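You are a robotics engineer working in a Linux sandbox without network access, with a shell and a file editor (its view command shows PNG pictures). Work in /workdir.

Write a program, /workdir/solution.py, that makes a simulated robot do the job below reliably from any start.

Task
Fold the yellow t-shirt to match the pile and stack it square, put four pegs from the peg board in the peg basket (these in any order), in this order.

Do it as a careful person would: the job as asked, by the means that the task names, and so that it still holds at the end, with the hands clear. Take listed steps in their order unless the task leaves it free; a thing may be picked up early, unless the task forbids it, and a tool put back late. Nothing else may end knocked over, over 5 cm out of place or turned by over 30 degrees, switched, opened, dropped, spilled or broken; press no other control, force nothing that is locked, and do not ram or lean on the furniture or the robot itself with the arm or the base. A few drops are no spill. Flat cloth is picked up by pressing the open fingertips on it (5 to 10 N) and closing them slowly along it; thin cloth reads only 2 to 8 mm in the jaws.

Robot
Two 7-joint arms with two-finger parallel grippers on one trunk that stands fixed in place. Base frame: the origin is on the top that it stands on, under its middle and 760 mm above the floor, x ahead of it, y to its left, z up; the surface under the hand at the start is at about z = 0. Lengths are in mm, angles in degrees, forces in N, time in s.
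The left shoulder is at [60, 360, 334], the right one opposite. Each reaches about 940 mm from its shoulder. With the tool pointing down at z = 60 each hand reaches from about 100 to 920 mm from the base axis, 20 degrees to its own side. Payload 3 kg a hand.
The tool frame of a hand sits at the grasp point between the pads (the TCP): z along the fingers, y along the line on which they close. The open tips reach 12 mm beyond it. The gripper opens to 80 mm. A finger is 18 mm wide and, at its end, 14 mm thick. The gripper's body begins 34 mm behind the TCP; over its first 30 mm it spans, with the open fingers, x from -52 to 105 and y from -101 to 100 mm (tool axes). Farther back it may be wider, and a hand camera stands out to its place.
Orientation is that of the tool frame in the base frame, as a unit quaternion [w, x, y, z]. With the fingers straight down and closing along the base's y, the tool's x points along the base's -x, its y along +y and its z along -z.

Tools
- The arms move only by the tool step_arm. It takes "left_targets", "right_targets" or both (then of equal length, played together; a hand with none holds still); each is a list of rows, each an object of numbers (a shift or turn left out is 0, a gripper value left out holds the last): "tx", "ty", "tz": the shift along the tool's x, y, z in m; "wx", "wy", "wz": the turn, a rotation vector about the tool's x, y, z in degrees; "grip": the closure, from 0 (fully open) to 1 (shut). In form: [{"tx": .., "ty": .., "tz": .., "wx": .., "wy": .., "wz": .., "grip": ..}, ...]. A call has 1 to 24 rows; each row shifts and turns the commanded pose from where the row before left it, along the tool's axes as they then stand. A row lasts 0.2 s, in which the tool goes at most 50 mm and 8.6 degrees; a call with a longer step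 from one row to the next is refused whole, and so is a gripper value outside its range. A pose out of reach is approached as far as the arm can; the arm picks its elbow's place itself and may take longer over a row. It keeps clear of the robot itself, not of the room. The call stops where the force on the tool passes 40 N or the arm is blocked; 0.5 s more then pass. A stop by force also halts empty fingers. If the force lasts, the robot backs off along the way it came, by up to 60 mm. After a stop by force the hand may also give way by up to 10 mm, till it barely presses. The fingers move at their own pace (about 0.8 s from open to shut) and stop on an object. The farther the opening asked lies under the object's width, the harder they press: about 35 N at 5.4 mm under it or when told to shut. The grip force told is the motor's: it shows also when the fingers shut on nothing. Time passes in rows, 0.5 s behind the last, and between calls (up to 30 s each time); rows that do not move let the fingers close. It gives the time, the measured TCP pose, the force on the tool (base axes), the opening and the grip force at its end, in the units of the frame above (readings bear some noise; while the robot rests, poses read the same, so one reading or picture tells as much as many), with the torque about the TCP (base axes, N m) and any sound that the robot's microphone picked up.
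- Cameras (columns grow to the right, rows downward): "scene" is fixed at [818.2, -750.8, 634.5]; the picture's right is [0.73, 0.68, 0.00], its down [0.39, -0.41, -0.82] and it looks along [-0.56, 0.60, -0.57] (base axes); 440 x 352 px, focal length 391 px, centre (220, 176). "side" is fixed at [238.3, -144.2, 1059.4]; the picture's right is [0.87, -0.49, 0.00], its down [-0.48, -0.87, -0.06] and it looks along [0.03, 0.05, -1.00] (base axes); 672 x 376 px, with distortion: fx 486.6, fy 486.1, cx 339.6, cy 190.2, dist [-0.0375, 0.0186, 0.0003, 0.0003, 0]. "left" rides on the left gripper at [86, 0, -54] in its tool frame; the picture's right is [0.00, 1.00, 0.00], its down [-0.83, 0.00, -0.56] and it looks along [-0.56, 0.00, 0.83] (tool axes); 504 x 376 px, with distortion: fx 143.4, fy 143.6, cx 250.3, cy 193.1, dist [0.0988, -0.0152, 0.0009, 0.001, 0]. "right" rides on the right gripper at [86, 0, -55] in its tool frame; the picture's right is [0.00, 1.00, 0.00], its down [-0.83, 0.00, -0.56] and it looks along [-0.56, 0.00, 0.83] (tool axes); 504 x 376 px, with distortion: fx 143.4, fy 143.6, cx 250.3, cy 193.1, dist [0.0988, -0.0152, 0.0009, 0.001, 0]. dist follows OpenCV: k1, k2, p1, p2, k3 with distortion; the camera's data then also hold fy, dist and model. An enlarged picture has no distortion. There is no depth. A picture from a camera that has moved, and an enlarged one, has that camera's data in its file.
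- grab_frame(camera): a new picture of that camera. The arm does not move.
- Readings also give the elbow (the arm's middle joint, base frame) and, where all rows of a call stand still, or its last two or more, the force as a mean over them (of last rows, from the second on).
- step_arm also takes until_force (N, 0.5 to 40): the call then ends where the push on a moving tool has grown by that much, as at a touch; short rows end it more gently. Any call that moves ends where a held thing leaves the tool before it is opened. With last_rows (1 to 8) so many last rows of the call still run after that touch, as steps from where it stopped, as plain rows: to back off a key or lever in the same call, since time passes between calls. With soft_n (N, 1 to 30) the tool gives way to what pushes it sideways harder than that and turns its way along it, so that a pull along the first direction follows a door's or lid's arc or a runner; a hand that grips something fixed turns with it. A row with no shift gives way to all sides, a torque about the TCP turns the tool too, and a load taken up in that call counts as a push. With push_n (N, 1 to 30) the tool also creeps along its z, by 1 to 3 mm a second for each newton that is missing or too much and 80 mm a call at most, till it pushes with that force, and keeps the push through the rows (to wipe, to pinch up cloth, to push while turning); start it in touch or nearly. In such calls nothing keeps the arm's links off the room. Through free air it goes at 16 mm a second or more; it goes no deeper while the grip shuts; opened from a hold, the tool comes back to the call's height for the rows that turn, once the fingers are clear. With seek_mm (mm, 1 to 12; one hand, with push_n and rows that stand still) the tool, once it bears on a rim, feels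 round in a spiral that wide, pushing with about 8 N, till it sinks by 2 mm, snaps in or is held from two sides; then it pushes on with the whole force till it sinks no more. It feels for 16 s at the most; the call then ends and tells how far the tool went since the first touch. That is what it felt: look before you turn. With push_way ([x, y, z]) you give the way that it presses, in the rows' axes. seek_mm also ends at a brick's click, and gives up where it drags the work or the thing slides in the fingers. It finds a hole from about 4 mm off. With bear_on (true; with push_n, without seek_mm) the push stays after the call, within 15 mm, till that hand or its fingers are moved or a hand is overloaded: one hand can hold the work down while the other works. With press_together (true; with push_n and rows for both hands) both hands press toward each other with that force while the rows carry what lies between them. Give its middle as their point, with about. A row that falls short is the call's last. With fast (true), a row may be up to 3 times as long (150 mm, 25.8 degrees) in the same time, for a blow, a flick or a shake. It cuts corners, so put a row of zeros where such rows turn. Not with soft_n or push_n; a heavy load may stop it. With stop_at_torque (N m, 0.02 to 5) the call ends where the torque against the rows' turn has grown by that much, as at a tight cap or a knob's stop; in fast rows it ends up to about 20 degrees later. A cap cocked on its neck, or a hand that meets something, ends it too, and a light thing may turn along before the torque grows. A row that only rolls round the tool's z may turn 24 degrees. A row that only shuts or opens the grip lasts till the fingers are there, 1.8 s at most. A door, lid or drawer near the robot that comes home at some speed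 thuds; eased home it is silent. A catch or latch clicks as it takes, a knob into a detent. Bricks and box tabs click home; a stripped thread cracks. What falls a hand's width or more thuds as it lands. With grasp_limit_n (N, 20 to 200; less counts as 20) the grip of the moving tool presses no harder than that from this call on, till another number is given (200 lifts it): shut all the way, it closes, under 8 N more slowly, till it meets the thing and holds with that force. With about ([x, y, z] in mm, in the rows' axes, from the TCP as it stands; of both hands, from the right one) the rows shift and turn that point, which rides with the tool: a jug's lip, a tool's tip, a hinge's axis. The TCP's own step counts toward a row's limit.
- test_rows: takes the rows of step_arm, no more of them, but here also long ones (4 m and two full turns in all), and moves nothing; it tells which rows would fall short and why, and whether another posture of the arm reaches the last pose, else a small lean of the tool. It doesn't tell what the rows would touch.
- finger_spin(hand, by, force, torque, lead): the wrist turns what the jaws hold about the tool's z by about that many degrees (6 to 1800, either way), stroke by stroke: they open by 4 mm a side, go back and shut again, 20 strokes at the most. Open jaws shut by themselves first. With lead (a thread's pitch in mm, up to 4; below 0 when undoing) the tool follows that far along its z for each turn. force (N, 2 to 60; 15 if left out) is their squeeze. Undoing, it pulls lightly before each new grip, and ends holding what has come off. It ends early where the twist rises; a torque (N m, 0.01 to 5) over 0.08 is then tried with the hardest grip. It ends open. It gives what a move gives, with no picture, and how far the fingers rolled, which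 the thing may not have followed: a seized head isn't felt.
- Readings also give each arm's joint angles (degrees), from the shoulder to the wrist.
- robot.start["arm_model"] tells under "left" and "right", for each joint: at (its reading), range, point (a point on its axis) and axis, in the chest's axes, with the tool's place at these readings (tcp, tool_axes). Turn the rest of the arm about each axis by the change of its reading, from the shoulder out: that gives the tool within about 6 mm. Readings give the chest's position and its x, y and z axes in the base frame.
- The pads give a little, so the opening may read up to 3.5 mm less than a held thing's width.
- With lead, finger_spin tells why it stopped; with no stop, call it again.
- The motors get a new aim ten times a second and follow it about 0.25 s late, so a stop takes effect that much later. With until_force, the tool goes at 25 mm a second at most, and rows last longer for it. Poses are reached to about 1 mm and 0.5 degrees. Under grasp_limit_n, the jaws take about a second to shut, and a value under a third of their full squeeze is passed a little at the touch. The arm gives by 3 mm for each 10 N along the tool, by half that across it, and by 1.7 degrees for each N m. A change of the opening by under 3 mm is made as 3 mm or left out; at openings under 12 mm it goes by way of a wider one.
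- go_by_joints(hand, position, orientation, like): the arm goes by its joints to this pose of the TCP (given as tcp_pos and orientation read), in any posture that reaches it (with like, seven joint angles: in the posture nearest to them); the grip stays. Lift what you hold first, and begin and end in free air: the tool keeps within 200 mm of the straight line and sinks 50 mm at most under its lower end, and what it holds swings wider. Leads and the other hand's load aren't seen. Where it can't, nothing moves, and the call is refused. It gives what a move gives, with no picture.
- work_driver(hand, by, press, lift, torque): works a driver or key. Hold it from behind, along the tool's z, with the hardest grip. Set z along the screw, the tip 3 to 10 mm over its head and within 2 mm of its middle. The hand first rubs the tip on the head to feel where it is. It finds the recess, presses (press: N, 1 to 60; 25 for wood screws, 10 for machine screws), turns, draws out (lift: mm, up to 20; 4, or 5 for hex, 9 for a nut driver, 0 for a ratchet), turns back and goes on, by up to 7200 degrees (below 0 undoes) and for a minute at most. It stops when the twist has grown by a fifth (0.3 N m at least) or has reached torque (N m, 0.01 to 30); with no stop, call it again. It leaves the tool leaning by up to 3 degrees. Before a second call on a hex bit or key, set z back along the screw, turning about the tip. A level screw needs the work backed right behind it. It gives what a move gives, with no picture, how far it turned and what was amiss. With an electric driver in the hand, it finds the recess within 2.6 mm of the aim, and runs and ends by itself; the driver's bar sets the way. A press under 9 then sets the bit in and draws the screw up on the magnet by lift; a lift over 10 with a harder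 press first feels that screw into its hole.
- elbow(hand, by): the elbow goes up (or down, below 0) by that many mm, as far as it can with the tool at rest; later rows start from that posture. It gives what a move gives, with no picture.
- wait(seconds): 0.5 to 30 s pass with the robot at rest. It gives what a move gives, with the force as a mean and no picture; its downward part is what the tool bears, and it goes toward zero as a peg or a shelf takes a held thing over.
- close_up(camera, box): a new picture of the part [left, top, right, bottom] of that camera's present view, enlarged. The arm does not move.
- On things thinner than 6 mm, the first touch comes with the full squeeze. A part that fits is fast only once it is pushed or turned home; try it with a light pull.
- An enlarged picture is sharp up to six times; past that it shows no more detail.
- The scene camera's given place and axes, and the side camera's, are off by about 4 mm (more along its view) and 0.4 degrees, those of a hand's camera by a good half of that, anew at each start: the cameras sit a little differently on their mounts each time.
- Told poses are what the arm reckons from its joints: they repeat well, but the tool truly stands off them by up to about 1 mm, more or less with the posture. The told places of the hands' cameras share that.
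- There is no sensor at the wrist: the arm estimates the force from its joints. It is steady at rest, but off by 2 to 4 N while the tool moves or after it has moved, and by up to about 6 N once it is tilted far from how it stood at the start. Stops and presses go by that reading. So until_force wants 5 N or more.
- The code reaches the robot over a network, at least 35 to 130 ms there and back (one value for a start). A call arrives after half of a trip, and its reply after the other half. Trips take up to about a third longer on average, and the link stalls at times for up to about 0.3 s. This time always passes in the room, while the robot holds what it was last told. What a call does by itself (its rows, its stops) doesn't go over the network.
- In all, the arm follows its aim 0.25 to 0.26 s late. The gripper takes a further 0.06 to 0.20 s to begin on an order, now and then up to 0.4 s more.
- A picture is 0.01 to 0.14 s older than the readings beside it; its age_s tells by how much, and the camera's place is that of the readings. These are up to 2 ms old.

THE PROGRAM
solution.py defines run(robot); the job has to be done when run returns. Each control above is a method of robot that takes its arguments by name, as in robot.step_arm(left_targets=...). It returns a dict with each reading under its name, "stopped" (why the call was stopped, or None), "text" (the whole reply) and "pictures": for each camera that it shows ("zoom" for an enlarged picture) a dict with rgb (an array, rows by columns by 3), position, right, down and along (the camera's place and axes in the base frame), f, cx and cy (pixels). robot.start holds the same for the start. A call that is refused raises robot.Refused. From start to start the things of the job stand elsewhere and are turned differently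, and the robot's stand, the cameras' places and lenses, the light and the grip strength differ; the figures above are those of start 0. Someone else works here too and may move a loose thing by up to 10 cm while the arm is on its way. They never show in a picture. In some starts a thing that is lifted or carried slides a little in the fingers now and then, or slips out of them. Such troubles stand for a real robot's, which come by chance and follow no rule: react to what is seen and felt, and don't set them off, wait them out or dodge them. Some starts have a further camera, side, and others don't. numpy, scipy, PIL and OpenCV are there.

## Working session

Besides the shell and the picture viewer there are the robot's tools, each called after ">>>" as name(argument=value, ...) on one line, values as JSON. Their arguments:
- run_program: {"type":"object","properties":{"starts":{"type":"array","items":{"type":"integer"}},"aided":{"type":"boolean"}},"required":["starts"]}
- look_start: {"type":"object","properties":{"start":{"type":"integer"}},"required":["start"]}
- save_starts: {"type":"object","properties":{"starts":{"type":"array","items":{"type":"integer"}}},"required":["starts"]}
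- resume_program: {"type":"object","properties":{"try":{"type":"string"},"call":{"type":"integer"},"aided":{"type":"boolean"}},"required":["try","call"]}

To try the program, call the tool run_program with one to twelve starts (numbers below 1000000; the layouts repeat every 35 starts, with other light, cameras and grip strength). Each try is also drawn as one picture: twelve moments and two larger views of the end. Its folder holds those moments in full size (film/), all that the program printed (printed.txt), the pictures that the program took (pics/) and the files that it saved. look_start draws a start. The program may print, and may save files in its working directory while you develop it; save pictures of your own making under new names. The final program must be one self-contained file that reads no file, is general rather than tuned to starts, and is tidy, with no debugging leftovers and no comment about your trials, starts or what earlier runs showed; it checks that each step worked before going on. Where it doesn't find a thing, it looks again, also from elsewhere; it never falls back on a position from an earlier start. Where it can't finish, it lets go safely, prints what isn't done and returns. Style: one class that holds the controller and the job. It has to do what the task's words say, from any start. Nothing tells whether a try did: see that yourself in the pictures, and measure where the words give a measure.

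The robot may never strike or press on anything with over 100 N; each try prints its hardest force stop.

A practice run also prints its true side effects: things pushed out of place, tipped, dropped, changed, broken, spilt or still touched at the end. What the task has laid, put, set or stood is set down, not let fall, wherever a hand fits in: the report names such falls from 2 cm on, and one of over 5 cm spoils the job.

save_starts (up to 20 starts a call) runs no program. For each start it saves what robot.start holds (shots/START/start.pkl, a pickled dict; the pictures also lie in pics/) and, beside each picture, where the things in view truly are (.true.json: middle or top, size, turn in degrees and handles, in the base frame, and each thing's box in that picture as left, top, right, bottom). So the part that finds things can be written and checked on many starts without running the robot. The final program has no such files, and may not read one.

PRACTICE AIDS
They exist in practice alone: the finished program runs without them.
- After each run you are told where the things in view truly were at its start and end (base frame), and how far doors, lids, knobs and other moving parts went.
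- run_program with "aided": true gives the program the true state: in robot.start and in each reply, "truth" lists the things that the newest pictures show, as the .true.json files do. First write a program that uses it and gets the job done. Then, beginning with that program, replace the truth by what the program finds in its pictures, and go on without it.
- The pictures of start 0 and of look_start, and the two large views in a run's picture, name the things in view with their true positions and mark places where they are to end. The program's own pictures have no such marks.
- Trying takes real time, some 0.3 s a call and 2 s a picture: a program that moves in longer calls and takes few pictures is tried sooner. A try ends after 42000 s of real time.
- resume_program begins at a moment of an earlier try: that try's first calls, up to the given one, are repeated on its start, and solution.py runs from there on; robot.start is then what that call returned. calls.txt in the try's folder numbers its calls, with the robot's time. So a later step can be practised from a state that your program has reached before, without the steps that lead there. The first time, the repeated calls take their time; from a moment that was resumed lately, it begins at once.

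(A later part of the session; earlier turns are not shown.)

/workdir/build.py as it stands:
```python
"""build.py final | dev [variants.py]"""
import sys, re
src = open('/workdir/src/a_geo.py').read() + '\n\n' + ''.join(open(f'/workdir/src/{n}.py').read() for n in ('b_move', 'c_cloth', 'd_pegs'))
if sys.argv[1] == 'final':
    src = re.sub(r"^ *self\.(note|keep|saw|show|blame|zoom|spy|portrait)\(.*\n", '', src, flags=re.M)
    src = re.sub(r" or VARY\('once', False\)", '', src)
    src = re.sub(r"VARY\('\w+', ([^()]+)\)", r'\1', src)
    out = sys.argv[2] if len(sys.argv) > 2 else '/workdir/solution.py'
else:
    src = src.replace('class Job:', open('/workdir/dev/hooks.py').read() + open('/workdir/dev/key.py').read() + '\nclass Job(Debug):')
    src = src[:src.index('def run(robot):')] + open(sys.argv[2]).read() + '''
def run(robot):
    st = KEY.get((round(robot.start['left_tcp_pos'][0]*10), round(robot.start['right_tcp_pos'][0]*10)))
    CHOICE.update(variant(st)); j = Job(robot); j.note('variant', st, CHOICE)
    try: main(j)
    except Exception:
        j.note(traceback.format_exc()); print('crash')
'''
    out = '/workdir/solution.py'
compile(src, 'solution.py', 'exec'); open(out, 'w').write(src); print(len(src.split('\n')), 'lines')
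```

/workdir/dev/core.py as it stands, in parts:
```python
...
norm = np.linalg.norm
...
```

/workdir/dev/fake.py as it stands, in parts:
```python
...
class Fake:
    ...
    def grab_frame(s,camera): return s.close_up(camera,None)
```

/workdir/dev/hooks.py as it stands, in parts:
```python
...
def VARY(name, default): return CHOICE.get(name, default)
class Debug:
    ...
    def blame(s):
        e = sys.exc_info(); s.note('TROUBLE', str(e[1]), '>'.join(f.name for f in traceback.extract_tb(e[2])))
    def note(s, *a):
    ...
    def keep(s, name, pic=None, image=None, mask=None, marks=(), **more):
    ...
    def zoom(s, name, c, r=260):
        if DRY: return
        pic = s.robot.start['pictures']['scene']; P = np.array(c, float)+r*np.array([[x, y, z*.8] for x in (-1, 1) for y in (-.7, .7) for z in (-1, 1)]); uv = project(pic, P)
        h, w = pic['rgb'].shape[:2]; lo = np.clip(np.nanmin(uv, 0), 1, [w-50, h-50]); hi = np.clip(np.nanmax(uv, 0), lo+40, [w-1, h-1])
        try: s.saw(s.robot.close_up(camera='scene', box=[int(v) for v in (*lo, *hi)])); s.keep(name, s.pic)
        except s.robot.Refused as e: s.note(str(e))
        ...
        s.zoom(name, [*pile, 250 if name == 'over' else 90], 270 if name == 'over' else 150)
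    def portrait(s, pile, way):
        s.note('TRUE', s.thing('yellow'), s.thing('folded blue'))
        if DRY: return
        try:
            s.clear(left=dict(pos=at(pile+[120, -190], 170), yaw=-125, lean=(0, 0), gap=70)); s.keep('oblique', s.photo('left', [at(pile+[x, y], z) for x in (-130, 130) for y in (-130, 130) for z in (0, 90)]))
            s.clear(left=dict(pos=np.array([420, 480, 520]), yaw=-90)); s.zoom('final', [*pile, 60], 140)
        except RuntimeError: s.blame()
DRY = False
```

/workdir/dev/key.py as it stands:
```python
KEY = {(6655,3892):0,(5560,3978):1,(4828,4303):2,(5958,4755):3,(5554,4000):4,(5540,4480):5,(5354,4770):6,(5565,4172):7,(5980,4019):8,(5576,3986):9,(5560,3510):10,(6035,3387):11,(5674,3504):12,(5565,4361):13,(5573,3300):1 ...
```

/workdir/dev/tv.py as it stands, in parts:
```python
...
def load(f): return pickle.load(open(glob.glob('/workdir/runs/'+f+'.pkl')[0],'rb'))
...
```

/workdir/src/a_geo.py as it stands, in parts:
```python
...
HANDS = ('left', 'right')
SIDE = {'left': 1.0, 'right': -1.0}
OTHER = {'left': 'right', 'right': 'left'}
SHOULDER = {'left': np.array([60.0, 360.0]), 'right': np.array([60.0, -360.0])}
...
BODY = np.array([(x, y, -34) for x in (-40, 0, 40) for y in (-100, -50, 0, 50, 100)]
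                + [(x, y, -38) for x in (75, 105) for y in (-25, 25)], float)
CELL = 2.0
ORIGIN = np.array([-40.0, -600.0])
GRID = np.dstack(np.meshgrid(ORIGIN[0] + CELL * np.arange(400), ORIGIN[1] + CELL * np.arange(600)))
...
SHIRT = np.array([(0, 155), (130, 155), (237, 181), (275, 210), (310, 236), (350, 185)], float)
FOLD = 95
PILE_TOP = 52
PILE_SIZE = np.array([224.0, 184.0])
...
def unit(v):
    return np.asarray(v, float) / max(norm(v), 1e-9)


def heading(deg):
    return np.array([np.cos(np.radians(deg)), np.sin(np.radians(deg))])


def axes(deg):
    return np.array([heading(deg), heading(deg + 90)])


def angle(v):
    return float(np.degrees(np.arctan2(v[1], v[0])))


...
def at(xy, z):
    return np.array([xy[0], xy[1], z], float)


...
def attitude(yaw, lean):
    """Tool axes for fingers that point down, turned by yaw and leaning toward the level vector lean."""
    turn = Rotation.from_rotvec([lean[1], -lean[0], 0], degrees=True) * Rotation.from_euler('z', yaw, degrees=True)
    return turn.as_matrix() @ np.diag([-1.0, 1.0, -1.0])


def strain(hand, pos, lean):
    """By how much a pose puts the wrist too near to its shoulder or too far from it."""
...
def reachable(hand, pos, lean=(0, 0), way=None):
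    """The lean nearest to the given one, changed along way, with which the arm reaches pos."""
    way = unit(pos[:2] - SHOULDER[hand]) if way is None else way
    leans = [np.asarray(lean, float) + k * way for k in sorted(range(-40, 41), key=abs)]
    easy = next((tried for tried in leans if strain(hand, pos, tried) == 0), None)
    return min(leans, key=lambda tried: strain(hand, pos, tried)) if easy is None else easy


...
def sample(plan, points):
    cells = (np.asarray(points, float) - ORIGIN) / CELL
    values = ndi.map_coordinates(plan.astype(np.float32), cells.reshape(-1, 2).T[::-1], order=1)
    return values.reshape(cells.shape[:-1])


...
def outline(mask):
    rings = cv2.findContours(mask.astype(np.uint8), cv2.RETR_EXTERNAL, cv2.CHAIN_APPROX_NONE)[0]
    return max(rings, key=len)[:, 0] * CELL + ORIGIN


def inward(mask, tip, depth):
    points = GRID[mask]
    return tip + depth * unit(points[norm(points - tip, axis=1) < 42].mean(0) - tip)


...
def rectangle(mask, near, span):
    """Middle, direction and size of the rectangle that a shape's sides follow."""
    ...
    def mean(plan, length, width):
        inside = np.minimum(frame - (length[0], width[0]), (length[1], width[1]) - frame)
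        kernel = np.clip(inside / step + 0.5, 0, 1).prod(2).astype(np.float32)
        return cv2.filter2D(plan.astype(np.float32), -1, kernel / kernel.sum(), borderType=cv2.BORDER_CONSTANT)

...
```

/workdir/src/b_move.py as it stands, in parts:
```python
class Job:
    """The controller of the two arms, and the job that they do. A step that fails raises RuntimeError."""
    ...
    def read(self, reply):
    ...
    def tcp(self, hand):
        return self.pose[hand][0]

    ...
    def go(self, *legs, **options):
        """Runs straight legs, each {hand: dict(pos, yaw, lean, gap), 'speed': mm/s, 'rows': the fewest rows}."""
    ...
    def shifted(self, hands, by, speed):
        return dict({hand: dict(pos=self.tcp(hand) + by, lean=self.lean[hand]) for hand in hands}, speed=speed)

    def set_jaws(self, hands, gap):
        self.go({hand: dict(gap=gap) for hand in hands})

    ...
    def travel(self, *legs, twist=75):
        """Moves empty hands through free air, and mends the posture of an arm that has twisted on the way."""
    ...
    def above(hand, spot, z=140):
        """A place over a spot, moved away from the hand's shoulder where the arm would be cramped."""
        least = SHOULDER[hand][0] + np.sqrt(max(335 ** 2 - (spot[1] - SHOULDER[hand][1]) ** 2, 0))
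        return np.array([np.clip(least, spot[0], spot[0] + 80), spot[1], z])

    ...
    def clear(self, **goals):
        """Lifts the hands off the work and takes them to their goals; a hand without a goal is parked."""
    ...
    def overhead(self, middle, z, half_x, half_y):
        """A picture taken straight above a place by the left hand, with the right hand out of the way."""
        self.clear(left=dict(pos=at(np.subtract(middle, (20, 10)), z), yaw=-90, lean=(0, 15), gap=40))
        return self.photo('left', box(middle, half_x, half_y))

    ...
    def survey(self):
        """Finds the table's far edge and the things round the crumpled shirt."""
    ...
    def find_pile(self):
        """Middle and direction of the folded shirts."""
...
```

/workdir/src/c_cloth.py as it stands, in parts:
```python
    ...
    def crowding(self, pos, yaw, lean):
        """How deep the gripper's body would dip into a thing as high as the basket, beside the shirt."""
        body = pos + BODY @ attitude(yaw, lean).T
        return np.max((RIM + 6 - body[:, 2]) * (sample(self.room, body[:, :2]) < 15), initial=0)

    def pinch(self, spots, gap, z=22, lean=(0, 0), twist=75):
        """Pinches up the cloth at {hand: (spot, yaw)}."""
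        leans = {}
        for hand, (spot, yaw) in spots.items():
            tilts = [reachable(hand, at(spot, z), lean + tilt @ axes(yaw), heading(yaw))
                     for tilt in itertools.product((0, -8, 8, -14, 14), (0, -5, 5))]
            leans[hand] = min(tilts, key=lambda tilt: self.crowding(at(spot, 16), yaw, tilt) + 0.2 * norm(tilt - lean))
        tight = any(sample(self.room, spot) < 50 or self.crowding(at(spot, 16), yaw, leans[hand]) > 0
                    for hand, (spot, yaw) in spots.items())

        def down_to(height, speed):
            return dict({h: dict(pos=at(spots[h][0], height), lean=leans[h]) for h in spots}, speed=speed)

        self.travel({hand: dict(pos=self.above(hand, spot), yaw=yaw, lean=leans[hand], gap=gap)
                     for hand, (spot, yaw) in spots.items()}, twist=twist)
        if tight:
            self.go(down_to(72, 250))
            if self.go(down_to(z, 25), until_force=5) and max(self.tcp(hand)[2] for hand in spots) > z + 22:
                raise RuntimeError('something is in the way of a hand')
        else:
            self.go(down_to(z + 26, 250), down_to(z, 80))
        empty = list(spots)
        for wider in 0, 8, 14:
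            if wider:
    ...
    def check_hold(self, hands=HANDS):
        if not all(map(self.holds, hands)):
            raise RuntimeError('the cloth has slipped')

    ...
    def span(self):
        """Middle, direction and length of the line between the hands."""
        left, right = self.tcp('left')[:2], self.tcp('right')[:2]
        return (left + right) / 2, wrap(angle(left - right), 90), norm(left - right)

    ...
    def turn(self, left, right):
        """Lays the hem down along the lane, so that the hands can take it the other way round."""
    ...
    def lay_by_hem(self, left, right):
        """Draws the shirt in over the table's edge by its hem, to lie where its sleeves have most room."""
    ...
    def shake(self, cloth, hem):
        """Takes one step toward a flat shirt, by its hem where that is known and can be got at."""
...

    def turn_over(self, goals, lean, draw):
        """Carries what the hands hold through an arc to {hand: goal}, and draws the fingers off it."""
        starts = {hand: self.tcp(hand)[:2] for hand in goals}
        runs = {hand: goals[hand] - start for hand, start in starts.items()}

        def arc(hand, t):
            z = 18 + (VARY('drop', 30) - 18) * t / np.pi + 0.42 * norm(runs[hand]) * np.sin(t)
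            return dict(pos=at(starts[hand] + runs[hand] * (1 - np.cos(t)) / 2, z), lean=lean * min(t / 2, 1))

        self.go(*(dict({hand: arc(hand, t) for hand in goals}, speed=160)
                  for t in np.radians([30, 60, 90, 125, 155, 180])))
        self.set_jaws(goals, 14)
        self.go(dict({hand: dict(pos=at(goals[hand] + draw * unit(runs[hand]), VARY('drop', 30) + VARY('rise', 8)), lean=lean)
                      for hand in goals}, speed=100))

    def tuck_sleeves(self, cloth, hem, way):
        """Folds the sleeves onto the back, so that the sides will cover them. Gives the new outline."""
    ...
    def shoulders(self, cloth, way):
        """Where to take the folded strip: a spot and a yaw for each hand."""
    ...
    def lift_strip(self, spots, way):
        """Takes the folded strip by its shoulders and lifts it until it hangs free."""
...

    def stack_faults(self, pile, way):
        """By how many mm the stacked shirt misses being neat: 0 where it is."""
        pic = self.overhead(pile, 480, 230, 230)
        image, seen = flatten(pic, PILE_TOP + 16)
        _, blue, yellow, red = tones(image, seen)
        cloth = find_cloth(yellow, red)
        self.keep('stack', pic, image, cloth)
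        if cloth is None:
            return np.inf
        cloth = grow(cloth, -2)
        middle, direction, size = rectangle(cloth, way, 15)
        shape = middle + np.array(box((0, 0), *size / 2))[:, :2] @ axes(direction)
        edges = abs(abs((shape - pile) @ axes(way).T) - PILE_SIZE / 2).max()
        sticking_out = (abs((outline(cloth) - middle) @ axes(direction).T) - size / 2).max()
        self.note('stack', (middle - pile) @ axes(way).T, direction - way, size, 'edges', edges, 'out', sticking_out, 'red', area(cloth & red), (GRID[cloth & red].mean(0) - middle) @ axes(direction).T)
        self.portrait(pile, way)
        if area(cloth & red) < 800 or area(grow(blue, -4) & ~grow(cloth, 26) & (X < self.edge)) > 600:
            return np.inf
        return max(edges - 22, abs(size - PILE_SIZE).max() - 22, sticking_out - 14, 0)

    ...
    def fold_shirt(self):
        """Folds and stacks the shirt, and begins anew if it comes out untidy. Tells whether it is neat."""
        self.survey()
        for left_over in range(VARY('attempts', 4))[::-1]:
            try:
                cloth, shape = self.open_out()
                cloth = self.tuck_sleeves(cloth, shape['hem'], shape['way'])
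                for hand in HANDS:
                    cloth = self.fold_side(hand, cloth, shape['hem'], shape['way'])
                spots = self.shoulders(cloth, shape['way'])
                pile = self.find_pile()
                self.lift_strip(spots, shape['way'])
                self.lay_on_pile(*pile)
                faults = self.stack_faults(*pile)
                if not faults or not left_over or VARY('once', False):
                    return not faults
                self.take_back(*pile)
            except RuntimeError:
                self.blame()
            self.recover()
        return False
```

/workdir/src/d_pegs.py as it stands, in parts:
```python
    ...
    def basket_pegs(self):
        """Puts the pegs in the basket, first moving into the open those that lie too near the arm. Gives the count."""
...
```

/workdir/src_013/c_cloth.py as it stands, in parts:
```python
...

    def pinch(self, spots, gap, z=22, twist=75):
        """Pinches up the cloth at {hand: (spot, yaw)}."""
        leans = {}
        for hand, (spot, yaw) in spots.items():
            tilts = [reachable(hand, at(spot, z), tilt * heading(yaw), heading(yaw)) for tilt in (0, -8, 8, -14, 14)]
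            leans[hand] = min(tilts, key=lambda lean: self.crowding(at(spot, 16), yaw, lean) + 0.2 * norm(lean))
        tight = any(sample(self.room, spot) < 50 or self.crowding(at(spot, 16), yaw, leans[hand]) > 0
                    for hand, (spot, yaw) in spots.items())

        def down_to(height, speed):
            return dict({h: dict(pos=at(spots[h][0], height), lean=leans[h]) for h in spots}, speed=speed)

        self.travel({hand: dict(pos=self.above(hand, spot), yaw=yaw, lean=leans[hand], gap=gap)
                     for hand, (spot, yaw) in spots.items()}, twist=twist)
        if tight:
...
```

```bash
cd /workdir; cp -r src src_014; python3 - <<'E'
import re
p='src/c_cloth.py'; s=open(p).read()
s=s.replace("def pinch(self, spots, gap, z=22, lean=(0, 0), twist=75):","def pinch(self, spots, gap, z=22, twist=75):")
s=s.replace("""            tilts = [reachable(hand, at(spot, z), lean + tilt @ axes(yaw), heading(yaw))
                     for tilt in itertools.product((0, -8, 8, -14, 14), (0, -5, 5))]
            leans[hand] = min(tilts, key=lambda tilt: self.crowding(at(spot, 16), yaw, tilt) + 0.2 * norm(tilt - lean))
""","""            tilts = [reachable(hand, at(spot, z), tilt * heading(yaw), heading(yaw)) for tilt in (0, -8, 8, -14, 14)]
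            leans[hand] = min(tilts, key=lambda lean: self.crowding(at(spot, 16), yaw, lean) + 0.2 * norm(lean))
""")
s=s.replace("""        self.travel({hand: dict(pos=self.above(hand, spot), yaw=yaw, lean=leans[hand], gap=gap)
                     for hand, (spot, yaw) in spots.items()}, twist=twist)
""","""        def over(aside):
            return {hand: dict(pos=self.above(hand, spot + (0, aside.get(hand, 0))), yaw=yaw, lean=leans[hand], gap=gap)
                    for hand, (spot, yaw) in spots.items()}

        legs = [over({})]
        if len(spots) == 2:
            left, right = (spots[hand][0][1] for hand in HANDS)
            lacking, share = 260 - (left - right), np.clip(0.5 - (left + right) / 400, 0, 1)
            if lacking > 0:
                legs = [over(dict(left=share * lacking, right=(share - 1) * lacking)), dict(over({}), speed=220)]
        self.travel(*legs, twist=twist)
""")
a=s.index("    def turn_over(self"); b=s.index("    def stack_faults(self")
s=s[:a]+'''    def turn_over(self, goals, lean, draws):
        """Carries what the hands hold through an arc to {hand: goal}, lets go, and draws each on and up off it."""
        starts = {hand: self.tcp(hand)[:2] for hand in goals}
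        runs = {hand: goals[hand][:2] - start for hand, start in starts.items()}

        def arc(t):
            return dict({hand: dict(pos=at(starts[hand] + run * (1 - np.cos(t)) / 2,
                                           18 + (goals[hand][2] - 18) * t / np.pi + VARY('arc', 0.41) * norm(run) * np.sin(t)),
                                    lean=lean * min(t / 2, 1)) for hand, run in runs.items()}, speed=160)

        self.go(*map(arc, np.radians([30, 60, 90])))
        self.check_hold(goals)
        self.peek('mid', goals, max(map(norm, runs.values())) > 300)
        self.go(*map(arc, np.radians([125, 155, 180])))
        self.set_jaws(goals, 16)
        self.go(dict({hand: dict(pos=goals[hand] + at(draws[hand][0] * unit(run), draws[hand][1]), lean=lean)
                      for hand, run in runs.items()}, speed=100))

    def fold_side(self, hand, cloth, hem, way):
        """Folds in the side toward that hand, which takes the sleeve while the other takes the hem's corner."""
        along, out = heading(way), SIDE[hand] * heading(way + 90)
        for attempt in range(4):
            ring = outline(cloth)
            u, v = (ring - hem) @ out, (ring - hem) @ along
            beyond = u > FOLD + 26
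            if not beyond.any():
                return cloth
            beyond &= sample(self.room, ring) > 12 + 14 * attempt
            spots, low, high = {}, beyond & (v < 200), beyond & (v >= 200)
            if high.any():
                spots[hand] = inward(cloth, ring[high][(u + 0.3 * v)[high].argmax()], 16), way - SIDE[hand] * 90
            if low.any():
                corner = ring[low][(u - 0.5 * v)[low].argmax()] + 16 * along - 7 * out
                if all(norm(corner - spot) > 250 for spot, _ in spots.values()):
                    spots[OTHER[hand]] = corner, way + SIDE[hand] * 180
            if not spots:
                break
            self.keep('flip', marks=[spot for spot, _ in spots.values()])
            slack, drop = {hand: VARY('slack', 32), OTHER[hand]: 22}, {hand: VARY('drop', 40), OTHER[hand]: 30}
            goals = {h: at(spot - max(2 * ((spot - hem) @ out - FOLD) - slack[h], 24) * out, drop[h])
                     for h, (spot, _) in spots.items()}
            try:
                if len(spots) == 1:
                    self.clear()
                self.pinch(spots, 30)
                self.turn_over(goals, 20 * out, {hand: (VARY('off', 18), 16), OTHER[hand]: (32, 5)})
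            except RuntimeError:
                self.blame()
                self.set_jaws(HANDS, 30)
            cloth = self.look(12)
        if ((outline(cloth) - hem) @ out).max() > FOLD + 30:
            raise RuntimeError('a side does not stay folded in')
        return cloth

    def take_near_end(self, cloth, way, length, side, inset, gap, z):
        """Pinches folded cloth of about that length at both corners of its near end. Gives its far end and axis."""
        middle, way, size = rectangle(cloth, way, 12)
        v, u = axes(way) @ (outline(cloth) - middle).T
        sticking_out = max(abs(u).max() - size[1] / 2, abs(v).max() - size[0] / 2 - 8)
        self.note('shape', middle, way, size, 'out', sticking_out)
        self.keep('strip' if length > 300 else 'packet')
        if abs(size - (length, PILE_SIZE[1])).max() > VARY('size', 26) or sticking_out > VARY('out', 20):
            raise RuntimeError('the folded shirt is out of shape')
        spots = {}
        for hand in HANDS:
            end = np.median(v[(abs(u - SIDE[hand] * side) < 10) & (v < 0)])
            spots[hand] = middle + (end + inset, SIDE[hand] * side) @ axes(way), way - SIDE[hand] * 90
        self.note('spots', spots)
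        self.pinch(spots, gap, z, twist=45)
        return middle + np.percentile(v[(abs(u) < 70) & (v > 0)], 70) * heading(way), way

    def fold_in_half(self, cloth, way):
        """Folds the hem up onto the shoulders."""
        top, way = self.take_near_end(cloth, way, 416, VARY('hu', 67), VARY('hd', 14), VARY('hg', 36), 26)
        goals = {hand: at(self.tcp(hand), VARY('hz', 50)) for hand in HANDS}
        for goal in goals.values():
            goal[:2] += 2 * ((top - goal[:2]) @ heading(way) - VARY('half', 218)) * heading(way)
        self.turn_over(goals, np.zeros(2), dict.fromkeys(HANDS, (18, 16)))

    def lift_packet(self, cloth, way):
        """Takes the folded shirt by its fold and lifts it until it hangs free."""
        _, way = self.take_near_end(cloth, way, 210, VARY('pu', 67), VARY('pd', 18), VARY('pg', 44), 36)
        (middle, direction, length), self.toe = self.span(), 0
        self.go(self.line(middle + 15 * heading(way), direction, length, 110, speed=150),
                self.line(middle + 70 * heading(way), direction, length, PILE_TOP + HANG + 25, speed=200))
        self.check_hold()
        self.zoom('hang', [*self.span()[0], 170], 170)
        self.peek('held', HANDS, True)

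    def lay_on_pile(self, pile, way):
        """Sets the hanging shirt's collar on the pile's near edge, and lays the rest out toward the far edge."""
        along, length = heading(way), self.span()[2]
        near, land, end = pile - PILE_SIZE[0] / 2 * along, VARY('land', 0), VARY('end', 214)

        def line(ahead, height, lean=0.0, **more):
            return self.line(near + ahead * along, way + 90, length, PILE_TOP + height, -lean * along, **more)

        def cramped(lean):
            poses = line(land - 12, HANG + 14, lean)
            return any(strain(hand, pose['pos'], pose['lean']) > 0 or norm(
                (pose['pos'] + BODY @ attitude(pose['yaw'], pose['lean']).T)[:, :2] - SHOULDER['left'], axis=1).min() < 110
                       for hand, pose in poses.items())

        lean = next((lean for lean in range(0, 50, 5) if not cramped(lean)), 50)
        far_lean = max(norm(reachable(hand, pose['pos'])) for hand, pose in line(end, 30).items())
        low = VARY('low', 32) + 1.2 * max(far_lean - 12, 0)
        self.note('lean', lean, far_lean, 'low', low)
        self.go(line(90, HANG + 25, lean / 2, speed=220), line(land - 12, HANG + 14, lean, speed=120),
                line(land - 12, HANG + 14, lean, rows=2))
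        self.check_hold()
        self.zoom('over', [*pile, 150], 190)
        self.go(line(land + HANG / 2, HANG / 2 + 5, lean / 3, speed=130), line(end - 12, low + 12, speed=130),
                line(end, low, speed=80))
        self.zoom('down', [*pile, 90], 150)
        self.set_jaws(HANDS, VARY('loose', 22))
        self.go(self.shifted(HANDS, at(VARY('draw', 6) * along, 45), 120), line(150, 230, speed=300))

'''+s[b:]
s=s.replace("""                cloth = self.tuck_sleeves(cloth, shape['hem'], shape['way'])
                for hand in HANDS:
                    cloth = self.fold_side(hand, cloth, shape['hem'], shape['way'])
                spots = self.shoulders(cloth, shape['way'])
                pile = self.find_pile()
                self.lift_strip(spots, shape['way'])
""","""                for hand in 'left', 'right', 'left':
                    cloth = self.fold_side(hand, cloth, shape['hem'], shape['way'])
                self.fold_in_half(cloth, shape['way'])
                pile = self.find_pile()
                self.lift_packet(self.look(22), shape['way'])
""")
open(p,'w').write(s)
p='src/a_geo.py'; s=open(p).read()
s=s.replace("FOLD = 95\n","FOLD = 92\nHANG = 230\n")
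open(p,'w').write(s)
p='build.py'; s=open(p).read()
s=s.replace("spy|portrait","spy|peek|portrait"); open(p,'w').write(s)
p='dev/hooks.py'; s=open(p).read()
s=s.replace("    def portrait(","""    def peek(s, name, hands, wanted):
        if DRY or not wanted: return
        r = s.robot.grab_frame(camera='left'); s.truth = r.get('truth'); s.keep(name+'L', r['pictures']['left'])
        if name == 'mid': s.zoom(name, [*s.span()[0], 90], 220)
    def portrait(""")
open(p,'w').write(s)
E
cat > dev/v15.py <<'E'
def variant(st):
    H={'a':{},'b':dict(hu=78),'c':dict(hd=26),'d':dict(hd=12,hg=50)}
    P={'a':{},'b':dict(pd=10,pg=54),'c':dict(pd=26,pg=36),'d':dict(pd=22,pg=60,pu=74)}
    k={1:'aa',3:'bb',15:'cc',18:'dd',24:'ab',25:'bc',28:'cd',30:'da',32:'ac',34:'bd',9:'aa',2:'db'}.get(st,'aa')
    return dict(**H[k[0]],**P[k[1]],once=True,attempts=1,looks=6,size=50,out=45)
def main(j):
    try: j.fold_shirt()
    except RuntimeError: j.blame()
    j.note('END')
    if time.time()-j.t0<3300: print('pegs',j.basket_pegs())
    j.clear()
E
python3 build.py dev dev/v15.py
cat > tmp/dry10.py <<'E'
import sys,os,pickle,glob,json,numpy as np,cv2
sys.path[:0]=['/workdir','/workdir/dev']; os.chdir('/workdir/tmp/dry')
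from fake import Fake; import solution as S; from solution import *
S.DRY=True
def poly(P):
    m=np.zeros(GRID.shape[:2],np.uint8); cv2.fillPoly(m,[np.round((np.array(P)-ORIGIN)/CELL).astype(np.int32)],1); return m>0
half=[(0,155),(260,155),(237,181),(310,236),(390,130),(420,55)]
for run,pile in (('008_start9',((320,387),-17)),('008_start1',((347,385),-9)),('008_start26',((395,399),-24)),('008_start4',((369,343),31)),('009_start19',((378,377),17))):
    st=int(run[9:]); d=pickle.load(open(f'/workdir/runs/{run}/01_survey.pkl','rb'))
    r=Fake(st,lambda s,c:(d['pic'],d['truth'])); j=Job(r); j.keep=lambda *a,**k:None; j.survey(); print('==',st,j.edge,j.lane)
    m=j.look(); r.taut=440; j.shake(m,None); j.look(); r.taut=1e9; print('spread',r.r['time_s'])
    j.turn(np.array([340,j.mid+140]),np.array([350,j.mid-140])); j.look(); print('turn',r.r['time_s'],j.ends)
    j.lay_by_hem(j.ends[1],j.ends[0]); j.look(); print('lay',r.r['time_s'],j.ends)
    j.lay_by_hem(*j.ends); j.look(); print('lay2',r.r['time_s'],j.ends)
    e=j.ends
    way=angle(e[0]-e[1])-90; o=np.mean(e,0)-12*heading(way); m=poly([o+(v,u)@axes(way) for v,u in half]+[o+(v,-u)@axes(way) for v,u in half[::-1]])
    U=(GRID-o)@heading(way+90); V=(GRID-o)@heading(way); ms=[m&(U<93),m&(abs(U)<93),m&(abs(U)<93)&(V>210)]
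    def look(z=0): j.overhead((360,j.mid),560,300,300); return ms.pop(0)
    j.look=look
    for h in HANDS: m=j.fold_side(h,m,o,way)
    print('flips',r.r['time_s']); j.fold_in_half(m,way); j.overhead(pile[0],480,230,230); j.lift_packet(j.look(),way); j.lay_on_pile(np.array(pile[0],float),pile[1]); j.overhead(pile[0],480,230,230); print('stack',r.r['time_s'])
E
rm -f tmp/dry/log.txt; python3 tmp/dry10.py 2>&1 | cut -c1-200; grep -h "lean\|shape\|TROUBLE" tmp/dry/log.txt
```

```text
1269 lines
== 9 572.0 (np.float64(-168.0), np.float64(244.0))
spread 26.650000000000002
turn 43.3 [array([249.91071418, -61.99991406]), array([530.08920785, -61.99993958])]
lay 63.0 [array([174.99990344, 190.9999951 ]), array([ 174.99962407, -101.00008485])]
lay2 83.30000000000001 [array([175.00005124, 191.00006965]), array([ 175.00012795, -101.00044019])]
JOINTS fold_side>look>overhead>clear>repose>go_by_joints left [340.  28. 560.] [ 52. -12.   2.  97.  -9. 107. -38.] 0
flips 122.99999999999996
CLOSE fold_in_half>take_near_end>pinch 4 arms L3 R3 [array([178., 113.,  52.]), array([178., -21.,  52.])]
CLOSE fold_in_half>take_near_end>pinch 16 arms L3 R3 [array([178., 113.,  26.]), array([178., -21.,  26.])]
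CLOSE fold_in_half>turn_over 10 arms L3 R3 [array([195., 113.,  72.]), array([195., -21.,  72.])]
CLOSE lay_on_pile 23 arms L2 R3 [array([221., 487., 296.]), array([182., 359., 296.])]
CLOSE lay_on_pile 19 arms L2 R3 [array([426., 425.,  96.]), array([386., 297.,  96.])]
CLOSE lay_on_pile>set_jaws 21 arms L2 R3 [array([437., 421.,  84.]), array([398., 293.,  84.])]
CLOSE lay_on_pile 15 arms L2 R3 [array([376., 440., 282.]), array([337., 312., 282.])]
stack 165.09999999999994
== 1 624.0 (np.float64(-300.0), np.float64(184.0))
spread 24.6
turn 41.25 [array([530.0891807 ,  42.00006075]), array([249.91054114,  42.00010911])]
lay 61.15 [array([227.26095794, 125.20017053]), array([ 196.73903704, -165.20010883])]
lay2 81.45000000000002 [array([227.26134182, 125.20045284]), array([ 196.73878988, -165.20024671])]
flips 120.94999999999997
stack 163.64999999999992
== 26 624.0 (np.float64(-190.0), np.float64(250.0))
spread 26.450000000000006
turn 43.1 [array([249.91083551, -68.9999483 ]), array([530.08917239, -69.00001423])]
lay 63.0 [array([232.31932493, 189.5791746 ]), array([191.68065343, -99.57919294])]
lay2 81.05000000000001 [array([232.31955097, 189.57916285]), array([191.68077346, -99.57962765])]
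JOINTS fold_side>look>overhead>clear>repose>go_by_joints left [340.  21. 560.] [ 53. -11.   2.  96.  -9. 107. -37.] 0
flips 120.14999999999998
CLOSE lay_on_pile 8 arms L2 R3 [array([309., 511., 296.]), array([254., 388., 296.])]
CLOSE lay_on_pile 10 arms L2 R3 [array([326., 503., 278.]), array([271., 381., 278.])]
CLOSE lay_on_pile>set_jaws 14 arms L2 R3 [array([515., 419.,  84.]), array([461., 296.,  84.])]
CLOSE lay_on_pile 9 arms L2 R3 [array([457., 445., 282.]), array([402., 322., 282.])]
stack 162.04999999999998
== 4 570.0 (np.float64(-240.0), np.float64(252.0))
spread 25.400000000000002
turn 42.25 [array([249.9109725 , -92.99991417]), array([530.08909163, -92.99990736])]
lay 62.15 [array([174.99997432, 140.99983659]), array([ 174.99999697, -151.00002757])]
lay2 82.65 [array([175.00000527, 141.00023949]), array([ 174.99979469, -151.00021885])]
flips 121.94999999999996
stack 163.04999999999993
== 19 624.0 (np.float64(-280.0), np.float64(146.0))
spread 25.2
turn 41.849999999999994 [array([530.08923466,  34.99991823]), array([249.91063326,  34.99989157])]
lay 61.54999999999999 [array([237.35256784, 143.78175308]), array([ 186.64734975, -143.78187511])]
lay2 79.60000000000001 [array([237.35252263, 143.78188243]), array([ 186.6473901 , -143.78175983])]
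flips 119.09999999999997
stack 161.59999999999994
    shape [372.4, 44.0] -0.5 [418.7, 185.4] out 1.1
    shape [477.6, 44.0] -0.5 [208.9, 185.1] out 0.31
    lean 50 0.0 low 32.0
    shape [407.4, -40.5] -6.0 [419.2, 185.4] out 0.27
    shape [512.4, -51.6] -6.0 [208.1, 184.8] out 0.58
    lean 50 0.0 low 32.0
    shape [406.4, 17.7] -8.0 [418.9, 185.5] out 0.28
    shape [511.0, 3.0] -8.0 [207.8, 184.9] out 0.54
    lean 30 0.0 low 32.0
    shape [370.9, -5.9] -0.5 [418.0, 185.4] out 0.96
    shape [476.6, -6.0] -0.5 [206.9, 185.1] out 0.3
    lean 50 14.0 low 34.4
    shape [406.0, -34.2] -10.0 [418.3, 185.5] out 0.25
    shape [509.5, -52.4] -10.0 [208.2, 185.0] out 0.49
    lean 30 16.0 low 36.8
```

```bash
cd /workdir; sed -i 's/axis=1).min() < 110/axis=1).min() < 100/; s/range(0, 50, 5) if not cramped(lean)), 50)/range(0, 45, 5) if not cramped(lean)), 45)/' src/c_cloth.py; python3 build.py dev dev/v15.py; rm -f tmp/dry/log.txt; python3 tmp/dry10.py 2>&1 | grep "==\|CLOSE\|REACH\|Error" | cut -c1-150; grep -h "lean\|TROUBLE" tmp/dry/log.txt
```

```text
1269 lines
== 9 572.0 (np.float64(-168.0), np.float64(244.0))
CLOSE fold_in_half>take_near_end>pinch 4 arms L3 R3 [array([178., 113.,  52.]), array([178., -21.,  52.])]
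CLOSE fold_in_half>take_near_end>pinch 16 arms L3 R3 [array([178., 113.,  26.]), array([178., -21.,  26.])]
CLOSE fold_in_half>turn_over 10 arms L3 R3 [array([195., 113.,  72.]), array([195., -21.,  72.])]
CLOSE lay_on_pile 21 arms L2 R3 [array([221., 487., 296.]), array([182., 359., 296.])]
CLOSE lay_on_pile 19 arms L2 R3 [array([426., 425.,  96.]), array([386., 297.,  96.])]
CLOSE lay_on_pile>set_jaws 21 arms L2 R3 [array([437., 421.,  84.]), array([398., 293.,  84.])]
CLOSE lay_on_pile 15 arms L2 R3 [array([376., 440., 282.]), array([337., 312., 282.])]
== 1 624.0 (np.float64(-300.0), np.float64(184.0))
== 26 624.0 (np.float64(-190.0), np.float64(250.0))
CLOSE lay_on_pile 8 arms L2 R3 [array([309., 511., 296.]), array([254., 388., 296.])]
CLOSE lay_on_pile 10 arms L2 R3 [array([326., 503., 278.]), array([271., 381., 278.])]
CLOSE lay_on_pile>set_jaws 14 arms L2 R3 [array([515., 419.,  84.]), array([461., 296.,  84.])]
CLOSE lay_on_pile 9 arms L2 R3 [array([457., 445., 282.]), array([402., 322., 282.])]
== 4 570.0 (np.float64(-240.0), np.float64(252.0))
== 19 624.0 (np.float64(-280.0), np.float64(146.0))
    lean 45 0.0 low 32.0
    lean 40 0.0 low 32.0
    lean 30 0.0 low 32.0
    lean 40 14.0 low 34.4
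    lean 20 16.0 low 36.8
```

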